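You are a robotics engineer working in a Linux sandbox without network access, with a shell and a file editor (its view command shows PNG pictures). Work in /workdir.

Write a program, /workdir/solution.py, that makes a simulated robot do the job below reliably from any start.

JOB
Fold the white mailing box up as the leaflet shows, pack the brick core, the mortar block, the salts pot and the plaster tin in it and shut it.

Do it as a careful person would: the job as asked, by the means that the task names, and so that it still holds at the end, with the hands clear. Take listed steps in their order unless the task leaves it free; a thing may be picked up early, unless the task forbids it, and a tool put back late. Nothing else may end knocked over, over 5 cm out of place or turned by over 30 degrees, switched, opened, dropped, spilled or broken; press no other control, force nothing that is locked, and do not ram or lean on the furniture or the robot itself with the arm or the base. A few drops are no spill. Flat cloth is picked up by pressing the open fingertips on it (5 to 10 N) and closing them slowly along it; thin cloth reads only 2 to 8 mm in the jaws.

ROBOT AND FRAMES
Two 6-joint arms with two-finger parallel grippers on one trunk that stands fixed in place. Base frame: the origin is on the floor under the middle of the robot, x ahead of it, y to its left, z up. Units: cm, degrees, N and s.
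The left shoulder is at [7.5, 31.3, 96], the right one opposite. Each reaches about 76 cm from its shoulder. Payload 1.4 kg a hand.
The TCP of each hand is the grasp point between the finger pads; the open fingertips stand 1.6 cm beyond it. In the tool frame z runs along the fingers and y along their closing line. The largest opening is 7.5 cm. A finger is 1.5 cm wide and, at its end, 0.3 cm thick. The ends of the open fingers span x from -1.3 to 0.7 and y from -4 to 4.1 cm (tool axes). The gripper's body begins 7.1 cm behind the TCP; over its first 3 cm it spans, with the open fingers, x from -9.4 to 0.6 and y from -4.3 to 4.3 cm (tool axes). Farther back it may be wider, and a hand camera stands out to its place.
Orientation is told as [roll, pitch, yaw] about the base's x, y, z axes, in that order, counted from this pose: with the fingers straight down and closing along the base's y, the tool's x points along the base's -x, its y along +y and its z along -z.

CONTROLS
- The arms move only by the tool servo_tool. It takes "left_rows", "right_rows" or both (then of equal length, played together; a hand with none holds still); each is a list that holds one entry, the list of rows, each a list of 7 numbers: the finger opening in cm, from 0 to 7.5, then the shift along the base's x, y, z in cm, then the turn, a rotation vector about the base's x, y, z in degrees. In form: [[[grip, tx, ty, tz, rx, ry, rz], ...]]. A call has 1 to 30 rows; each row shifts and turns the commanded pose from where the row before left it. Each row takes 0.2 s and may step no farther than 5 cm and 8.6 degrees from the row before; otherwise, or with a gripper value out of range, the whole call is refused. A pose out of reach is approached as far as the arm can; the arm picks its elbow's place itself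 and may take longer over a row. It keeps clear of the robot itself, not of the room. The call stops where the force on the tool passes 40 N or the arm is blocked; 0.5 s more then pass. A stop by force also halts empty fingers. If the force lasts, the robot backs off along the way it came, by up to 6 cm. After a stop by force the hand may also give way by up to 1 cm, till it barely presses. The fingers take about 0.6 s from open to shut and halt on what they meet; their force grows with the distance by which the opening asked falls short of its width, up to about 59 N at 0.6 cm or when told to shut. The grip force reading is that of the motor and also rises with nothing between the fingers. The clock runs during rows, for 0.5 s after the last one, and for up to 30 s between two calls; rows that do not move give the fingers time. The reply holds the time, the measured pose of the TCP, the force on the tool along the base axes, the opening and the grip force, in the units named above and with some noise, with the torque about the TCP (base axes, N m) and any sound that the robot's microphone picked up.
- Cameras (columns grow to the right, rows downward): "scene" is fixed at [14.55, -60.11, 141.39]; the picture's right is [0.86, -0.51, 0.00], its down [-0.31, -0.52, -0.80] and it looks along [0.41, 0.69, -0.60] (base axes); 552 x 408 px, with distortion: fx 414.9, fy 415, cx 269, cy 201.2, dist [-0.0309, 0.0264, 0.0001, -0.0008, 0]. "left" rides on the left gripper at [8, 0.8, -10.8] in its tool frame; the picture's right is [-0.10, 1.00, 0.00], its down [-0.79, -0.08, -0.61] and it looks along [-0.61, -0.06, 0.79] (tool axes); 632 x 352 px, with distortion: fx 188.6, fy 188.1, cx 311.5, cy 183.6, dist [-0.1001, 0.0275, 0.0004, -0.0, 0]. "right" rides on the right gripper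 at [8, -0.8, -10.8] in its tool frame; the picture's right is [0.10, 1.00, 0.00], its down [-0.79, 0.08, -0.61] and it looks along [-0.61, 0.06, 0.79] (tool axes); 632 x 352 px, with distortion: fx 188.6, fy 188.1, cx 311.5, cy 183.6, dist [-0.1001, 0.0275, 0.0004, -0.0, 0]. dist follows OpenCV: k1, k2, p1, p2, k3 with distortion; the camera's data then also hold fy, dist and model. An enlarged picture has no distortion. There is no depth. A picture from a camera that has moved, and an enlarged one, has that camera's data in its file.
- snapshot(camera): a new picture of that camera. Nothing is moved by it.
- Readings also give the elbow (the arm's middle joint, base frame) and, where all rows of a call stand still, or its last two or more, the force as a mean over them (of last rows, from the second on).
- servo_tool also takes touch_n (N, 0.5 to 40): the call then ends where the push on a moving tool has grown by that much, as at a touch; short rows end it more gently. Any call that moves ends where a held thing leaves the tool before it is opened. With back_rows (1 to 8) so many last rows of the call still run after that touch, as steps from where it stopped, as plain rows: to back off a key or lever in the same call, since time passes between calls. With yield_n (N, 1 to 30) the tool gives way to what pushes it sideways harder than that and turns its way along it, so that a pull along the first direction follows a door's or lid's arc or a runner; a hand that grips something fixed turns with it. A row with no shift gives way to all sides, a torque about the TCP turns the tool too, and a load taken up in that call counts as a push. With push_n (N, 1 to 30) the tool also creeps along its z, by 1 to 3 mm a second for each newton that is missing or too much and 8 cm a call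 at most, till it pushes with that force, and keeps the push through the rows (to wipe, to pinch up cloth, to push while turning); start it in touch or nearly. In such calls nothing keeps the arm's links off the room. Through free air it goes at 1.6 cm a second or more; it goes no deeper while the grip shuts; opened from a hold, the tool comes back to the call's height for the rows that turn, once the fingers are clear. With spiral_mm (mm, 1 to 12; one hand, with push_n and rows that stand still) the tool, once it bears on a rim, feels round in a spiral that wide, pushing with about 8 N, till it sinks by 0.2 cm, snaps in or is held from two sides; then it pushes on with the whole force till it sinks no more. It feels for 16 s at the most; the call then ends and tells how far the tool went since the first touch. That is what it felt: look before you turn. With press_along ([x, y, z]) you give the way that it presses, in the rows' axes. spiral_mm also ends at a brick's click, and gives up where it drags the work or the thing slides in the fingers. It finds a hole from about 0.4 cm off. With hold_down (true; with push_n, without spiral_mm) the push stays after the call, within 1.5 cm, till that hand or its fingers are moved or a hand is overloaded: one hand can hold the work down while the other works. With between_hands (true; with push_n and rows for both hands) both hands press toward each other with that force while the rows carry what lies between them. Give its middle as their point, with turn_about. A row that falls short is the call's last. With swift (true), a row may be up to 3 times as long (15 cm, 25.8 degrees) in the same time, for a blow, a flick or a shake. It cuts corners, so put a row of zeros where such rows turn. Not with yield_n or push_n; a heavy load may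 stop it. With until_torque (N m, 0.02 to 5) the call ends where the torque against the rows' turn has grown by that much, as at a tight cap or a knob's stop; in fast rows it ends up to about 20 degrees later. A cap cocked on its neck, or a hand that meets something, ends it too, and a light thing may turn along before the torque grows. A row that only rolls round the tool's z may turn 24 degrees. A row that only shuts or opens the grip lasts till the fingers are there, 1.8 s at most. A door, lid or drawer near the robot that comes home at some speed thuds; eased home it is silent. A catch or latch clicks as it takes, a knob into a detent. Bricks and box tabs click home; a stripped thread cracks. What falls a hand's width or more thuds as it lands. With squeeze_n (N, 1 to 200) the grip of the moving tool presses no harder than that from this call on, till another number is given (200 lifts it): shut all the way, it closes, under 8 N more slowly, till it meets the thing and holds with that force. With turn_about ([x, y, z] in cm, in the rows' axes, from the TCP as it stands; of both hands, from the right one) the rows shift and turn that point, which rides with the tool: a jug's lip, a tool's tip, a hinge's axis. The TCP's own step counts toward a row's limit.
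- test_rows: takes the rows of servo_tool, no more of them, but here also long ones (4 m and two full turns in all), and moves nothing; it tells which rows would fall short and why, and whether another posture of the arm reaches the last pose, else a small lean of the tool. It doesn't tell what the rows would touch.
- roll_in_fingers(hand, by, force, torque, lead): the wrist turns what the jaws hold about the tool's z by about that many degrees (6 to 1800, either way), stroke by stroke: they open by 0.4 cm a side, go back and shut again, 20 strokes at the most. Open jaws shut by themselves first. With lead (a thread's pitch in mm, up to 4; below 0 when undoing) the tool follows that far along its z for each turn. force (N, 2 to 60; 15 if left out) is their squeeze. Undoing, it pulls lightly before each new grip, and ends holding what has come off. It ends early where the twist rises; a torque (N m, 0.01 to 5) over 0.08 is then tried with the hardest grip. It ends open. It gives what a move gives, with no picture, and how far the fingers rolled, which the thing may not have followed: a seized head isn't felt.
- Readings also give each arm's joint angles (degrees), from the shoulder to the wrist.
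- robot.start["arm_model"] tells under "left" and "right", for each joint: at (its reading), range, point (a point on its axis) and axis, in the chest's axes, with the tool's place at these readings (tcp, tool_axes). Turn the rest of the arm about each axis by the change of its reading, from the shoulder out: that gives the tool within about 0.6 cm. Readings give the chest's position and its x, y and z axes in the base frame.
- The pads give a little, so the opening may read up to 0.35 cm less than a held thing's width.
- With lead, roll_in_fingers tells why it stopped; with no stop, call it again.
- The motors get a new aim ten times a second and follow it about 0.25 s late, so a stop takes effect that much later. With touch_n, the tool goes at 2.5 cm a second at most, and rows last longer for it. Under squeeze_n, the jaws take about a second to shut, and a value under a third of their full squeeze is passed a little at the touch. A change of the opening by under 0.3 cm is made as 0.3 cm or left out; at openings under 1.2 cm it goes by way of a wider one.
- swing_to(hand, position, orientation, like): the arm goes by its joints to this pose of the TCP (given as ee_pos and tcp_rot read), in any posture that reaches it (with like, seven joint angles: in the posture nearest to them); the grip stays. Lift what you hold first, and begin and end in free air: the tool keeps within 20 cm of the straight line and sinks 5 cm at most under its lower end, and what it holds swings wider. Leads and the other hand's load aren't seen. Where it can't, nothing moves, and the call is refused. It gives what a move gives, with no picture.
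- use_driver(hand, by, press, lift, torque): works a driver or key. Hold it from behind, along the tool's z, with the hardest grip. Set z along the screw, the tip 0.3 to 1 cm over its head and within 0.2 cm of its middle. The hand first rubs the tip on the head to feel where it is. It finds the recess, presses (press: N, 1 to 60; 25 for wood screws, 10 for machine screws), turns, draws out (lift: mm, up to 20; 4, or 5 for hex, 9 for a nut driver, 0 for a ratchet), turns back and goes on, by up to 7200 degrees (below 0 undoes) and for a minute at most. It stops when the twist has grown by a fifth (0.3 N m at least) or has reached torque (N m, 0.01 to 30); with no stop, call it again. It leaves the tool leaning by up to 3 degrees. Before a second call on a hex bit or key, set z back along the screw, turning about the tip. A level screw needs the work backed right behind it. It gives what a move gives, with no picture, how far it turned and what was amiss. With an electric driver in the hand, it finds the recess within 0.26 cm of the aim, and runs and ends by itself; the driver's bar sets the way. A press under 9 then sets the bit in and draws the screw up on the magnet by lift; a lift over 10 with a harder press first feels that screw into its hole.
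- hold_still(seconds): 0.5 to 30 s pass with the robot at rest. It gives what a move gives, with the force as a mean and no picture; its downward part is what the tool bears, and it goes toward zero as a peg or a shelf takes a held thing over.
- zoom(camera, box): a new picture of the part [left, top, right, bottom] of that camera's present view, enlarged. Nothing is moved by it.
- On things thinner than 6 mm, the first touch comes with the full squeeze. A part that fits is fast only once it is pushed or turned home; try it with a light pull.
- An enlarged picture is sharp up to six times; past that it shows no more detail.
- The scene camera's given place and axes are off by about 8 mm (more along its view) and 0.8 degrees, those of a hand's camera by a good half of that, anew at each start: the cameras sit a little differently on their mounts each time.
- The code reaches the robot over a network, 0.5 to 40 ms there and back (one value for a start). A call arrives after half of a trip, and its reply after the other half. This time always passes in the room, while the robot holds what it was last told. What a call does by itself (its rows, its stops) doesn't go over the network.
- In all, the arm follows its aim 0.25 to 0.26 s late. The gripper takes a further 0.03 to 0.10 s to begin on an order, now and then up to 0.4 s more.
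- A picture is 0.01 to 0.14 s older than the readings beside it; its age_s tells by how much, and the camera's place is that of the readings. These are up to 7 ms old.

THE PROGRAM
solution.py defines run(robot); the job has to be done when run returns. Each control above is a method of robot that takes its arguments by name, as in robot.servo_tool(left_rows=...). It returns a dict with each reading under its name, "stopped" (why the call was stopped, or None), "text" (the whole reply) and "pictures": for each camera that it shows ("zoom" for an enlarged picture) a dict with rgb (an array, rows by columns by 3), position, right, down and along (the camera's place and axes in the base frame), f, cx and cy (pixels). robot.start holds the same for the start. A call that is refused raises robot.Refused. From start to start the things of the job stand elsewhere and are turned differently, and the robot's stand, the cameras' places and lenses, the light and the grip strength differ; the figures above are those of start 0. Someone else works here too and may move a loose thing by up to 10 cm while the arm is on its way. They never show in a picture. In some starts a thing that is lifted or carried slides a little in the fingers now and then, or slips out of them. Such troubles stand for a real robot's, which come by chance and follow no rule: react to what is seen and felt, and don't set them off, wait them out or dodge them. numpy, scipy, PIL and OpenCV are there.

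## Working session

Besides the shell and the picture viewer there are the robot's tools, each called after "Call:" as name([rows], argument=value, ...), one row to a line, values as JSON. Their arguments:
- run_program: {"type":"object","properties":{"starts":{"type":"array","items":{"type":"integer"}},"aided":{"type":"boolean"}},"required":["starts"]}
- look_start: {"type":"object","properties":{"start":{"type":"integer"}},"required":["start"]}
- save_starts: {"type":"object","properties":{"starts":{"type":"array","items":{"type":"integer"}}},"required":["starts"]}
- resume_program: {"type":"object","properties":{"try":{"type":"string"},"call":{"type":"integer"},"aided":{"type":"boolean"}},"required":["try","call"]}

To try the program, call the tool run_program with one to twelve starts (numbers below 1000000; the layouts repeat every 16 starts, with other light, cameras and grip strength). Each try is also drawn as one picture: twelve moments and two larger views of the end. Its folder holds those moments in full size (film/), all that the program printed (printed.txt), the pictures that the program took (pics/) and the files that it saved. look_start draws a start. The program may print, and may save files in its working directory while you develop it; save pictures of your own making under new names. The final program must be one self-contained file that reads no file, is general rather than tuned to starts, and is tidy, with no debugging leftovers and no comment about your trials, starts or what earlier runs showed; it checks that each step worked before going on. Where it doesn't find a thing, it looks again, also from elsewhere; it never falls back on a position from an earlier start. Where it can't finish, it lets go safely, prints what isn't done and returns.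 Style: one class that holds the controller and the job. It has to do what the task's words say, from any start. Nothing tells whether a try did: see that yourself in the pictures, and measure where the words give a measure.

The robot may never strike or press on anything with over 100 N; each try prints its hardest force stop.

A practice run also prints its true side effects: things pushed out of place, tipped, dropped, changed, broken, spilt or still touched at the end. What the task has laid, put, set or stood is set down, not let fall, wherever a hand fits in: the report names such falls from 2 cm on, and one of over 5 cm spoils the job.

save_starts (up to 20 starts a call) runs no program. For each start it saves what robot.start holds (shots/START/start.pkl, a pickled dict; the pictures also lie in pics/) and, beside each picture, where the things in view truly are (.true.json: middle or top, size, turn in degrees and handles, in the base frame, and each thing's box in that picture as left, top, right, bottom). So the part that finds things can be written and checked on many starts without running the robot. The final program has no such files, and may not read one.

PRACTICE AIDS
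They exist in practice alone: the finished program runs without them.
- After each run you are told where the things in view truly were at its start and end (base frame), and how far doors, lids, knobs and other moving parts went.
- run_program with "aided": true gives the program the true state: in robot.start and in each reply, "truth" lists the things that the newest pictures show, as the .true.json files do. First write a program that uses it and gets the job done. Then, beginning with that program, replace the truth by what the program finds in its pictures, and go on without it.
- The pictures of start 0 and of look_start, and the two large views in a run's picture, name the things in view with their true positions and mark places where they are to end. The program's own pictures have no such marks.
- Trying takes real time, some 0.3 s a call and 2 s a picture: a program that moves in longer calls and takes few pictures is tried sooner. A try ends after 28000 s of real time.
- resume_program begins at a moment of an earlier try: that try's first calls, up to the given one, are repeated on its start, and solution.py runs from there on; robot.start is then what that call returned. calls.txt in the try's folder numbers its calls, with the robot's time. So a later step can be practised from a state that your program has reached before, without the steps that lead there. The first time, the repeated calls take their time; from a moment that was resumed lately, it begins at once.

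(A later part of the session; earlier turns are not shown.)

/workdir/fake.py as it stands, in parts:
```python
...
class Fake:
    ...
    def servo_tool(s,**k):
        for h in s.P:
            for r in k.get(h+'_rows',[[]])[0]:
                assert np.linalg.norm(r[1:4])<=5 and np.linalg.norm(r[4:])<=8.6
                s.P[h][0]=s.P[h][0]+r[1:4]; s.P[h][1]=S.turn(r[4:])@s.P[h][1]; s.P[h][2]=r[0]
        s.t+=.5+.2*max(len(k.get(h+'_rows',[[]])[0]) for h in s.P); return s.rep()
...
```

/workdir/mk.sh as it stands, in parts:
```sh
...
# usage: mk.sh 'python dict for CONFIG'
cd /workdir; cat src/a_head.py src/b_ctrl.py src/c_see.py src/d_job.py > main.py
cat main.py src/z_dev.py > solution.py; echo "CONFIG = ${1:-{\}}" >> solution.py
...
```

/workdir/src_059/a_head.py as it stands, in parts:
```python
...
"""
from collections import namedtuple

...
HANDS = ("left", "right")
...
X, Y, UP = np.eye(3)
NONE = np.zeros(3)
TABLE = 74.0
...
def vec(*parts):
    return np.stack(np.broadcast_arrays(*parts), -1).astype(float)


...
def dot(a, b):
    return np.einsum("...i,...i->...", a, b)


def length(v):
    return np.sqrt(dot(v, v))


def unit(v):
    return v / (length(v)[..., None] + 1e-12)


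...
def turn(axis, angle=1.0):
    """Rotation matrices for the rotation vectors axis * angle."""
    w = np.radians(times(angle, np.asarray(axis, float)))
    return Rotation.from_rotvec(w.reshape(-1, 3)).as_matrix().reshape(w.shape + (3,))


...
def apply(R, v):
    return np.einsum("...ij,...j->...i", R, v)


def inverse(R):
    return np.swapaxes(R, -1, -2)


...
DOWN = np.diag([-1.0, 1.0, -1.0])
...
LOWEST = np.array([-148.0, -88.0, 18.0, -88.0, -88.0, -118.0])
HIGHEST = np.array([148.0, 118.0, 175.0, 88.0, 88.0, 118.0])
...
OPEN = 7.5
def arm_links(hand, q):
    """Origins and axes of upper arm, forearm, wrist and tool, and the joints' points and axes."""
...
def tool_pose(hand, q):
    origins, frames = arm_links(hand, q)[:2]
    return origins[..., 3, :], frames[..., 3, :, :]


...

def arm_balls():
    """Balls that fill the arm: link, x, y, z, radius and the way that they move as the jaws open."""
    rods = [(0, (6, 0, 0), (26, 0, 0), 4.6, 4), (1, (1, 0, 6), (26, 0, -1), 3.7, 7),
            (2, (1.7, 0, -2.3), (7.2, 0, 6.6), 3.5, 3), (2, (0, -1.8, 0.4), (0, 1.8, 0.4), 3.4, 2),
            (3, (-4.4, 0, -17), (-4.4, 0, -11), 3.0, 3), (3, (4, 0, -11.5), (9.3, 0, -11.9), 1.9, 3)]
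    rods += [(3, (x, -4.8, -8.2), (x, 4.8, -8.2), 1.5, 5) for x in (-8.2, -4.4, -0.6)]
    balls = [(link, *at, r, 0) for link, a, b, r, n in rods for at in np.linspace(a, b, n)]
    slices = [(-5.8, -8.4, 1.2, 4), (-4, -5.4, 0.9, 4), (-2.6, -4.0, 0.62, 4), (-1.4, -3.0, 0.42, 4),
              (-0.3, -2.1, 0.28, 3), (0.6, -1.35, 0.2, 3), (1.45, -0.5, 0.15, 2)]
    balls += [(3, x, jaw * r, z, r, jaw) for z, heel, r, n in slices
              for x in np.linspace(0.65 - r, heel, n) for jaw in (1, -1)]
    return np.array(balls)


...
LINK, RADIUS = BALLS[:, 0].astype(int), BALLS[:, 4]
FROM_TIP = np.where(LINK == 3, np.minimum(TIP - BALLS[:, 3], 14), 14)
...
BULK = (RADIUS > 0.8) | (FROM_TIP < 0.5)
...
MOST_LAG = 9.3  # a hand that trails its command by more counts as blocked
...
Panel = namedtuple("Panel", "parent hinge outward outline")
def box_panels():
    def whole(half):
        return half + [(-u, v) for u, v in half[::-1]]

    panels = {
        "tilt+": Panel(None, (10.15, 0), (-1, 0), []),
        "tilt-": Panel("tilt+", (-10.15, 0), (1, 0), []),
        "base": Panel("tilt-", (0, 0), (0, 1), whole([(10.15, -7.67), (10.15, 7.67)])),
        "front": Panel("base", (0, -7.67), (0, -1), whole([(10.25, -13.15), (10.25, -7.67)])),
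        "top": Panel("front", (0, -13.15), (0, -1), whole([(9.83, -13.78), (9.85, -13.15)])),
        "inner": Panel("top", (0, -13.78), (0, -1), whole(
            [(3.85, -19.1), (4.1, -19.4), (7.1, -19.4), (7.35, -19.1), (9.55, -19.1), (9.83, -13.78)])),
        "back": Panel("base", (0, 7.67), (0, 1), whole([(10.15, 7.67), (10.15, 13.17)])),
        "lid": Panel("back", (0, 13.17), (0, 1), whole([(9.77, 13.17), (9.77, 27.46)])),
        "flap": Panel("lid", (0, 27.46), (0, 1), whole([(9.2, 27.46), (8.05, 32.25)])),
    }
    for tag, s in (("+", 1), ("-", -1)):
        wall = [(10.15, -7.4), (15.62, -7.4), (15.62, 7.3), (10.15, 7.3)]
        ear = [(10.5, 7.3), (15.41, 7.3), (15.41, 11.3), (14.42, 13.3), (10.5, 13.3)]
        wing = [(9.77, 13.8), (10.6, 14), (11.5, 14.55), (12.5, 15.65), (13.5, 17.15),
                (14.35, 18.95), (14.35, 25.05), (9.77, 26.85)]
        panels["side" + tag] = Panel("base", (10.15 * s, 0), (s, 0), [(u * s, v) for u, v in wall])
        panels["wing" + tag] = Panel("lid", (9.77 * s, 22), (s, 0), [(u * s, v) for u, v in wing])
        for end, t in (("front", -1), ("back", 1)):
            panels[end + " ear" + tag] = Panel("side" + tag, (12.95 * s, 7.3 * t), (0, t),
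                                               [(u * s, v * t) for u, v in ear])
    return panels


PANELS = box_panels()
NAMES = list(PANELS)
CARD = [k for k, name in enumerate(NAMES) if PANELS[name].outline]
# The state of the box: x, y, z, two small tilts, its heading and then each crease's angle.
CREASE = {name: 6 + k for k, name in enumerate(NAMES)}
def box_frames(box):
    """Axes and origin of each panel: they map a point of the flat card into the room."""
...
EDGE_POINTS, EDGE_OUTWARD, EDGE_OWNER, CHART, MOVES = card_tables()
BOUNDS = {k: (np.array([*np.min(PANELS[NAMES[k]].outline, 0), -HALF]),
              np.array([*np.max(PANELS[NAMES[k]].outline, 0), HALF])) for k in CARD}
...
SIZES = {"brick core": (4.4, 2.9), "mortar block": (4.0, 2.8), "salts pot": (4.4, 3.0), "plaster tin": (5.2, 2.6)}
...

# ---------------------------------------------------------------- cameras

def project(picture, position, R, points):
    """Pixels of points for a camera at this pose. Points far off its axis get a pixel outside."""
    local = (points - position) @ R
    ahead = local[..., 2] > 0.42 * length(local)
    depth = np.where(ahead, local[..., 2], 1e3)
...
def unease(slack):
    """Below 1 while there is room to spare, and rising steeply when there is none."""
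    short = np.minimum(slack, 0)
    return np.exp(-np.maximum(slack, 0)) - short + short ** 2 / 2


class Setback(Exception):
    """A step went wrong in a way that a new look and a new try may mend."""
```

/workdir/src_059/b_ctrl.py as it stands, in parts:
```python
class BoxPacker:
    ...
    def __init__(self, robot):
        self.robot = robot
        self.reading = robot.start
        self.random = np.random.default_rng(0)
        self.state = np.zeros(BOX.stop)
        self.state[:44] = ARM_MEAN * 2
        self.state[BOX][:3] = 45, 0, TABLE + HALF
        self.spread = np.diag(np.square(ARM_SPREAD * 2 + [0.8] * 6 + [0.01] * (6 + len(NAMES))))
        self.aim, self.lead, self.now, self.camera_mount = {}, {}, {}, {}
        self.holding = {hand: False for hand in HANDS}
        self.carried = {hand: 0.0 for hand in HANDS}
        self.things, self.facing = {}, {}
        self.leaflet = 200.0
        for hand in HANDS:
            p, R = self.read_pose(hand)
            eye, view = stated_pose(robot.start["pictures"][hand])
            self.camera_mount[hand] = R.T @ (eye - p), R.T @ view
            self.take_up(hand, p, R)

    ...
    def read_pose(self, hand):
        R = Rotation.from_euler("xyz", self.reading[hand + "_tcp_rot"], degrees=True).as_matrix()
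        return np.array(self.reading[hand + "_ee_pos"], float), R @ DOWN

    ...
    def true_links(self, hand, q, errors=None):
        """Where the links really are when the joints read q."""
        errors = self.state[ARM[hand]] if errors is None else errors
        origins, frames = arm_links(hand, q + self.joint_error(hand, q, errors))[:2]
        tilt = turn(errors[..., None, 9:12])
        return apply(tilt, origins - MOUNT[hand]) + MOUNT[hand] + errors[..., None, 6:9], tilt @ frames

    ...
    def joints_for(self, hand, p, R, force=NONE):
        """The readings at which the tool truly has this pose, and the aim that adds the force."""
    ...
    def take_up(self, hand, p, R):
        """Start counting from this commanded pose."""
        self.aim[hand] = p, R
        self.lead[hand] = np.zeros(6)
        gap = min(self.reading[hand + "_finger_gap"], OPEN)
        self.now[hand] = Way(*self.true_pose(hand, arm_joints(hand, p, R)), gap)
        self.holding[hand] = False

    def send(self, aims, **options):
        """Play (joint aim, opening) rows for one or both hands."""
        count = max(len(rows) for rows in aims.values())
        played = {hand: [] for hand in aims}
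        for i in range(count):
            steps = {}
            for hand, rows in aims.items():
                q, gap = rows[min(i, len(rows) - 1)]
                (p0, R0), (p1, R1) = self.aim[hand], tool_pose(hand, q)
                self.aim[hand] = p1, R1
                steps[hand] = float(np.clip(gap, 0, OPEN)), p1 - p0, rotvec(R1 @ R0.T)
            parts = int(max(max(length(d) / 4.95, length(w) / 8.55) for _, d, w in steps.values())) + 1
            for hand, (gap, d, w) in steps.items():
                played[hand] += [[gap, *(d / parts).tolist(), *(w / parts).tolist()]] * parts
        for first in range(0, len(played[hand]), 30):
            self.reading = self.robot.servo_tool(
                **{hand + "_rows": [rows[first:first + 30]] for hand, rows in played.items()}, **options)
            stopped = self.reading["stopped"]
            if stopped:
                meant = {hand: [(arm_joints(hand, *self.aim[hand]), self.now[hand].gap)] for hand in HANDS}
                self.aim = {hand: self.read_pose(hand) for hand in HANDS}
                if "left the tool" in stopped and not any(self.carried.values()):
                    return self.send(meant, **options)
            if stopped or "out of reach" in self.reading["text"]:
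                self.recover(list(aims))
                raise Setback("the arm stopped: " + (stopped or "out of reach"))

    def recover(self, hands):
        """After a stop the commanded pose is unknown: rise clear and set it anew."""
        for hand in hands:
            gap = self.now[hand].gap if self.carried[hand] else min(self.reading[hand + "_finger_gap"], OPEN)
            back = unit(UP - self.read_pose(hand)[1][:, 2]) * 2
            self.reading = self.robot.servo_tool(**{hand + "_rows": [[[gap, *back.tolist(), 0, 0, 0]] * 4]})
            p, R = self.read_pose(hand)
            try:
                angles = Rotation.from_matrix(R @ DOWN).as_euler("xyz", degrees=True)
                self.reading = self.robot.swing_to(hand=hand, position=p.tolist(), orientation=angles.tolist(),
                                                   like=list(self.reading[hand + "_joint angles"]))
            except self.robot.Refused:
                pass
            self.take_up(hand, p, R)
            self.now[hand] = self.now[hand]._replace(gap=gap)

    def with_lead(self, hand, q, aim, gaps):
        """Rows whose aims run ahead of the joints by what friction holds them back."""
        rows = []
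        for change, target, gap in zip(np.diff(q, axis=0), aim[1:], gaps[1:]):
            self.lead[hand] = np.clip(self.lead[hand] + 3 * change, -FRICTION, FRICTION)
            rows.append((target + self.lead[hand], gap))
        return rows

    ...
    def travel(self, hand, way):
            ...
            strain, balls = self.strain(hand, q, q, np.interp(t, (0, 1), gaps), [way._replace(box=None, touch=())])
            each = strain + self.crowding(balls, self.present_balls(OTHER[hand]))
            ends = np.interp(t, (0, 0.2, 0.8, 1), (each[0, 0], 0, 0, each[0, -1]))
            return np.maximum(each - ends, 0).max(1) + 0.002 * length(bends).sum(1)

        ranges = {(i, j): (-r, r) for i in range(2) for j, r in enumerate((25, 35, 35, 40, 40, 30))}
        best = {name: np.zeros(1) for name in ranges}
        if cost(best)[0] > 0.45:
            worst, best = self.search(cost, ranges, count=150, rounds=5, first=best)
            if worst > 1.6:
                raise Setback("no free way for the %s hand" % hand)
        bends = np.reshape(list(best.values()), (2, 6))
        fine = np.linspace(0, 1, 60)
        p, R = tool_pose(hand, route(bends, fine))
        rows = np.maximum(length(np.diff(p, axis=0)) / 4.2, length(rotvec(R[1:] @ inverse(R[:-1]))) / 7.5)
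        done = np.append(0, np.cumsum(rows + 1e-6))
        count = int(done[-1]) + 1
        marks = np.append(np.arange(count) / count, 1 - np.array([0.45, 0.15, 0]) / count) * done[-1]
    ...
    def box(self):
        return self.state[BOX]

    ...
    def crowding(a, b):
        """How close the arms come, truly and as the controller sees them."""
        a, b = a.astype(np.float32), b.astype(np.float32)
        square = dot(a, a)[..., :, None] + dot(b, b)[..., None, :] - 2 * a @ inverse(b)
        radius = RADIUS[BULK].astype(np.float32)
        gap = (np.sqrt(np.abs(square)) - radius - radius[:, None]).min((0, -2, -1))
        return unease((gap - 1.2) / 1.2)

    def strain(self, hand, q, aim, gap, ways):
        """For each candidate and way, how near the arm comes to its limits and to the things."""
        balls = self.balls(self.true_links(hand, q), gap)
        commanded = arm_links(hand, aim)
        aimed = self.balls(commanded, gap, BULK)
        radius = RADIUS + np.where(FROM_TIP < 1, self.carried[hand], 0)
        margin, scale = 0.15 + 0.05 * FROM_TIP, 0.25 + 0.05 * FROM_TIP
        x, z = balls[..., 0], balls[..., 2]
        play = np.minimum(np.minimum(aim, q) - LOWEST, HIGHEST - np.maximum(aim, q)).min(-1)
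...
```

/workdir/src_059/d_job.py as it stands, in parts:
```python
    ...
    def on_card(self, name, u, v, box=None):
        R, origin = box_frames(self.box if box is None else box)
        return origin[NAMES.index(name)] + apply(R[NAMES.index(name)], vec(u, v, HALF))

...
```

```bash
cd /workdir; python3 - <<'E'
s=open('src/a_head.py').read()
s=s.replace('''        "tilt+": Panel(None, (10.15, 0), (-1, 0), []),
        "tilt-": Panel("tilt+", (-10.15, 0), (1, 0), []),
        "base": Panel("tilt-", (0, 0)''','''        "base": Panel(None, (0, 0)''')
s=s.replace('''CARD = [k for k, name in enumerate(NAMES) if PANELS[name].outline]
''','''CARD = range(len(NAMES))
''')
s=s.replace('''class Setback(Exception):''','''def slid(box, shift, angle):
    """The rotation and the offset that take points along as the box is shifted and turned on the table."""
    R = turn(UP, angle)
    return R, box[:3] + shift - apply(R, box[:3])


# A way to do a step: its cost, its hands with their families and settings, and how the box is slid first.
Plan = namedtuple("Plan", "cost roles settings slide")


class Setback(Exception):''')
open('src/a_head.py','w').write(s)

s=open('src/b_ctrl.py').read()
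s=s.replace('''        self.holding = {hand: False for hand in HANDS}
        self.carried = {hand: 0.0 for hand in HANDS}
        self.things, self.facing = {}, {}
        self.leaflet = 200.0
''','''        self.retreat = {hand: [] for hand in HANDS}
        self.held = {hand: None for hand in HANDS}
        self.places, self.headings, self.packed = {}, {}, {}
        self.to_leaflet = np.full(FLOOR_PLAN.shape[:2], 50.0)
        self.nearest = 0.0
        self.clicks = 0
        self.tries = Counter()
''')
s=s.replace('''        self.holding[hand] = False

    def send''','''        self.retreat[hand] = []

    def send''')
s=s.replace('''            stopped = self.reading["stopped"]
''','''            self.clicks += self.reading["text"].count("click")
            stopped = self.reading["stopped"]
''')
s=s.replace("not any(self.carried.values())","not any(self.held.values())")
s=s.replace('''                self.recover(list(aims))
''','''                self.recover()
''')
a=s.index('    def recover(self'); b=s.index('    def with_lead')
s=s[:a]+'''    def recover(self):
        """After a stop the commanded poses are unknown: let go of the card, rise clear and set them anew."""
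        for hand in HANDS:
            gap = np.clip(self.reading[hand + "_finger_gap"], 2.5, OPEN)
            if self.held[hand] in SIZES and self.holds(hand):
                gap = 0
            else:
                self.held[hand] = None
            p, R = self.read_pose(hand)
            back = unit(UP - R[:, 2]) * np.clip(TABLE + 16 - p[2], 0, 8) / 4
            rows = [[float(gap), 0, 0, 0, 0, 0, 0]] * 3 + [[float(gap), *back.tolist(), 0, 0, 0]] * 4
            self.reading = self.robot.servo_tool(**{hand + "_rows": [rows]})
            p, R = self.read_pose(hand)
            try:
                angles = Rotation.from_matrix(R @ DOWN).as_euler("xyz", degrees=True)
                self.reading = self.robot.swing_to(hand=hand, position=p.tolist(), orientation=angles.tolist(),
                                                   like=list(self.reading[hand + "_joint angles"]))
            except self.robot.Refused:
                pass
            self.take_up(hand, p, R)
            self.now[hand] = self.now[hand]._replace(gap=gap)

    def holds(self, hand):
        return self.reading[hand + "_finger_gap"] > 2

'''+s[b:]
s=s.replace('''            worst, best = self.search(cost, ranges, count=150, rounds=5, first=best)
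''','''            shrunk = self.random.normal(size=(150, 12)) * np.linspace(0, 15, 150)[:, None]
            worst, best = self.search(cost, ranges, 150, seeds=shrunk)
''')
a=s.index('    def strain(self')
s=s[:a]+'''    def samples(self):
        """The middle of each sample whose place is known."""
        inside = {name: self.on_card("base", *spot) + 1.4 * UP for name, spot in self.packed.items()}
        return {**self.places, **inside}

    def leaflet_room(self, points):
        """How far points are from the leaflet, which leans back from its foot."""
        cells = np.clip((points[..., :2] - FLOOR_PLAN[0, 0, :2]) / CELL, 0, np.subtract(FLOOR_PLAN.shape[:2], 1))
        cells = cells.round().astype(int)
        height = points[..., 2] - TABLE
        return np.maximum(self.to_leaflet[cells[..., 0], cells[..., 1]] + 0.2 * height, height - 30)

    def strain(self, hand, q, aim, gap, ways, slide=None):
        """For each candidate and way, how near the arm comes to its limits and to the things."""
        balls = self.balls(self.true_links(hand, q), gap)
        commanded = arm_links(hand, aim)
        aimed = self.balls(commanded, gap, BULK)
        radius = RADIUS + 2.8 * (FROM_TIP < 1) * (self.held[hand] in SIZES)
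        margin, scale = 0.15 + 0.05 * FROM_TIP, 0.25 + 0.05 * FROM_TIP
        z = balls[..., 2]
        play = np.minimum(np.minimum(aim, q) - LOWEST, HIGHEST - np.maximum(aim, q)).min(-1)
        total = unease(play / 4 - 0.3) + 4 * np.clip(1.5 - play, 0, 3)
        total += unease((MOST_LAG - length(commanded[0][..., 3, :] - tool_pose(hand, q)[0])) / 1.5)
        total += unease((trunk_room(aimed) - RADIUS[BULK]).min(-1) / 1.2 - 1)
        total += unease(((z - TABLE - RADIUS - margin) / scale)[..., FROM_TIP > 1.5].min(-1))
        total += unease(((self.leaflet_room(balls) - radius - margin) / scale).min(-1) - 0.5)
        for name, place in self.samples().items():
            beside = np.maximum(length(balls[..., :2] - place[:2]) - 2.6, 0)
            room = (np.hypot(beside, np.maximum(z - place[2] - 1.5, 0)) - radius - margin) / scale
            total += unease(room.min(-1)) * [name not in way.touch for way in ways]
        near = LINK > 0
        points = balls[..., near, :]
        if slide:
            points = (points - slide[1][:, None, None]) @ slide[0][:, None]
        for i, way in enumerate(ways):
            column = slice(None) if len(ways) == 1 else slice(i, i + 1)
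            R, origin = box_frames(self.box if way.box is None else way.box)
            slack = 9.0
            for k in CARD:
                low, high = BOUNDS[k]
                if R[k][2, 2] > 0.995 and origin[k][2] < TABLE + 1:
                    continue
                local = (points[:, column] - origin[k]) @ R[k]
                room = (length(local - np.clip(local, low, high)) - (radius + margin)[near]) / scale[near]
                if NAMES[k] in way.touch:
                    room = room[..., FROM_TIP[near] > 5]
                slack = np.minimum(slack, room.min(-1))
            total[:, column] += unease(slack)
        return total, np.stack([balls[..., BULK, :], aimed])

    def judge(self, hand, ways, count, slide=None):
        p, R, gap, force = (np.stack([np.broadcast_to(way[i], (count,) + shape) for way in ways], 1)
                            for i, shape in enumerate([(3,), (3, 3), (), (3,)]))
        if slide:
            turned, offset = slide[0][:, None], slide[1][:, None]
            p, R, force = apply(turned, p) + offset, turned @ R, apply(turned, force)
        strain, balls = self.strain(hand, *self.joints_for(hand, p, R, force), gap, ways, slide)
        return strain.max(1), balls

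    def card_strain(self, box, slide):
        """How near the card comes to the robot and the leaflet, and how far it would push the loose samples."""
        R, origin = (part[EDGE_OWNER[::4]] for part in box_frames(box))
        points = (apply(R, EDGE_POINTS[::4]) + origin) @ inverse(slide[0]) + slide[1][:, None]
        total = unease(2 * trunk_room(points).min(-1) - 2) + unease(2 * self.leaflet_room(points).min(-1))
        for place in self.places.values():
            total += 0.5 * unease(length(points - place).min(-1) - 2.6)
        return total

    def search(self, cost, ranges, count, rounds=5, seeds=()):
        """The cheapest setting of some parameters, by sampling ever closer round the best ones."""
        low, high = np.array(list(ranges.values()), float).T
        tried = self.random.uniform(low, high, (count, len(low)))
        tried[:len(seeds)] = np.reshape(seeds, (-1, len(low)))
        costs = cost(dict(zip(ranges, tried.T)))
        for i in range(rounds - 1):
            keep = np.argsort(costs)[:max(4, int(24 * 0.1 ** (i / (rounds - 2))))]
            parents = tried[self.random.choice(keep, count)]
            scatter = (high - low) * 0.16 * 0.27 ** (i / (rounds - 2))
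            fresh = np.clip(parents + self.random.normal(size=parents.shape) * scatter, low, high)
            tried = np.vstack([tried[keep], fresh])
            costs = np.append(costs[keep], cost(dict(zip(ranges, fresh.T))))
        return costs.min(), dict(zip(ranges, tried[costs.argmin()]))

    def choose(self, roles, may_slide=False, like=None, count=200):
        """The best plan for {hand: (build, ranges)}. build(settings) gives the ways and a dislike for them."""
        def own(settings, owner):
            return {name: value for (whose, name), value in settings.items() if whose == owner}

        def cost(settings):
            size = len(next(iter(settings.values())))
            total, balls, boxes, slide = 0, [], [self.box], None
            if may_slide:
                a = own(settings, "box")
                shift = vec(a["x"], a["y"], 0)
                slide = slid(self.box, shift, a["turn"])
                total = dot(shift, shift) / 200 + (a["turn"] / 35) ** 2
                total = total + self.card_strain(self.box, slid(self.box, shift / 2, a["turn"] / 2))
            for hand, (build, _) in roles.items():
                ways, dislike = build(own(settings, hand))
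                if len(ways) > 18:
                    ways = ways[:4] + [ways[i] for i in np.linspace(5, len(ways) - 3, 13).round().astype(int)] + ways[-1:]
                strain, filled = self.judge(hand, ways, size, slide)
                total = total + strain + dislike
                balls.append(filled)
                boxes += [way.box for way in ways[::-3] if way.box is not None]
            if len(balls) == 2:
                worker, helper = balls
                total = total + self.crowding(worker, helper if helper.shape == worker.shape else helper[:, :, -1:]).max(1)
            return total + np.max([self.card_strain(box, slide or slid(box, NONE, [0])) for box in boxes], 0)

        ranges = {(hand, name): span for hand, (_, spans) in roles.items() for name, span in spans.items()}
        if may_slide:
            ranges.update({("box", "x"): (max(self.nearest - self.box[0], -12), 12), ("box", "y"): (-14, 14),
                           ("box", "turn"): (-40, 40)})
        seeds = [[like.settings.get(hand, {}).get(name, 0) for hand, name in ranges]] if like else ()
        worst, best = self.search(cost, ranges, count, 9 if may_slide else 5, seeds)
        return Plan(worst, roles, {hand: own(best, hand) for hand in roles}, own(best, "box"))
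'''
open('src/b_ctrl.py','w').write(s)
s=open('src/a_head.py').read()
s=s.replace("from collections import namedtuple","from collections import Counter, namedtuple")
s=s.replace('''def arm_balls():''','''def trunk_room(points):
    """How far points are from the robot's platform and trunk."""
    x, y, z = np.moveaxis(points, -1, 0)
    platform = np.maximum(x - 16.1, np.maximum(z - 88, 79.5 - z))
    return np.minimum(platform, np.maximum(x - 9, np.abs(y) - 9))


def arm_balls():''')
s=s.replace('''# ---------------------------------------------------------------- cameras
''','''# ---------------------------------------------------------------- cameras

CELL = 0.5
FLOOR_PLAN = vec(*np.mgrid[10:95:CELL, -70:70:CELL], TABLE)  # the part of the table that is searched

''')
open('src/a_head.py','w').write(s)
E
grep -n "heard" runs/045_start12/log.txt | head -3; grep -rn "zoom" runs/0*/calls.txt | head -3
```

```text
12:   ## heard: click, click
runs/002_start8/calls.txt:2:2 1.3 s zoom
runs/002_start8/calls.txt:3:3 1.5 s zoom
runs/002_start8/calls.txt:4:4 1.6 s zoom
```

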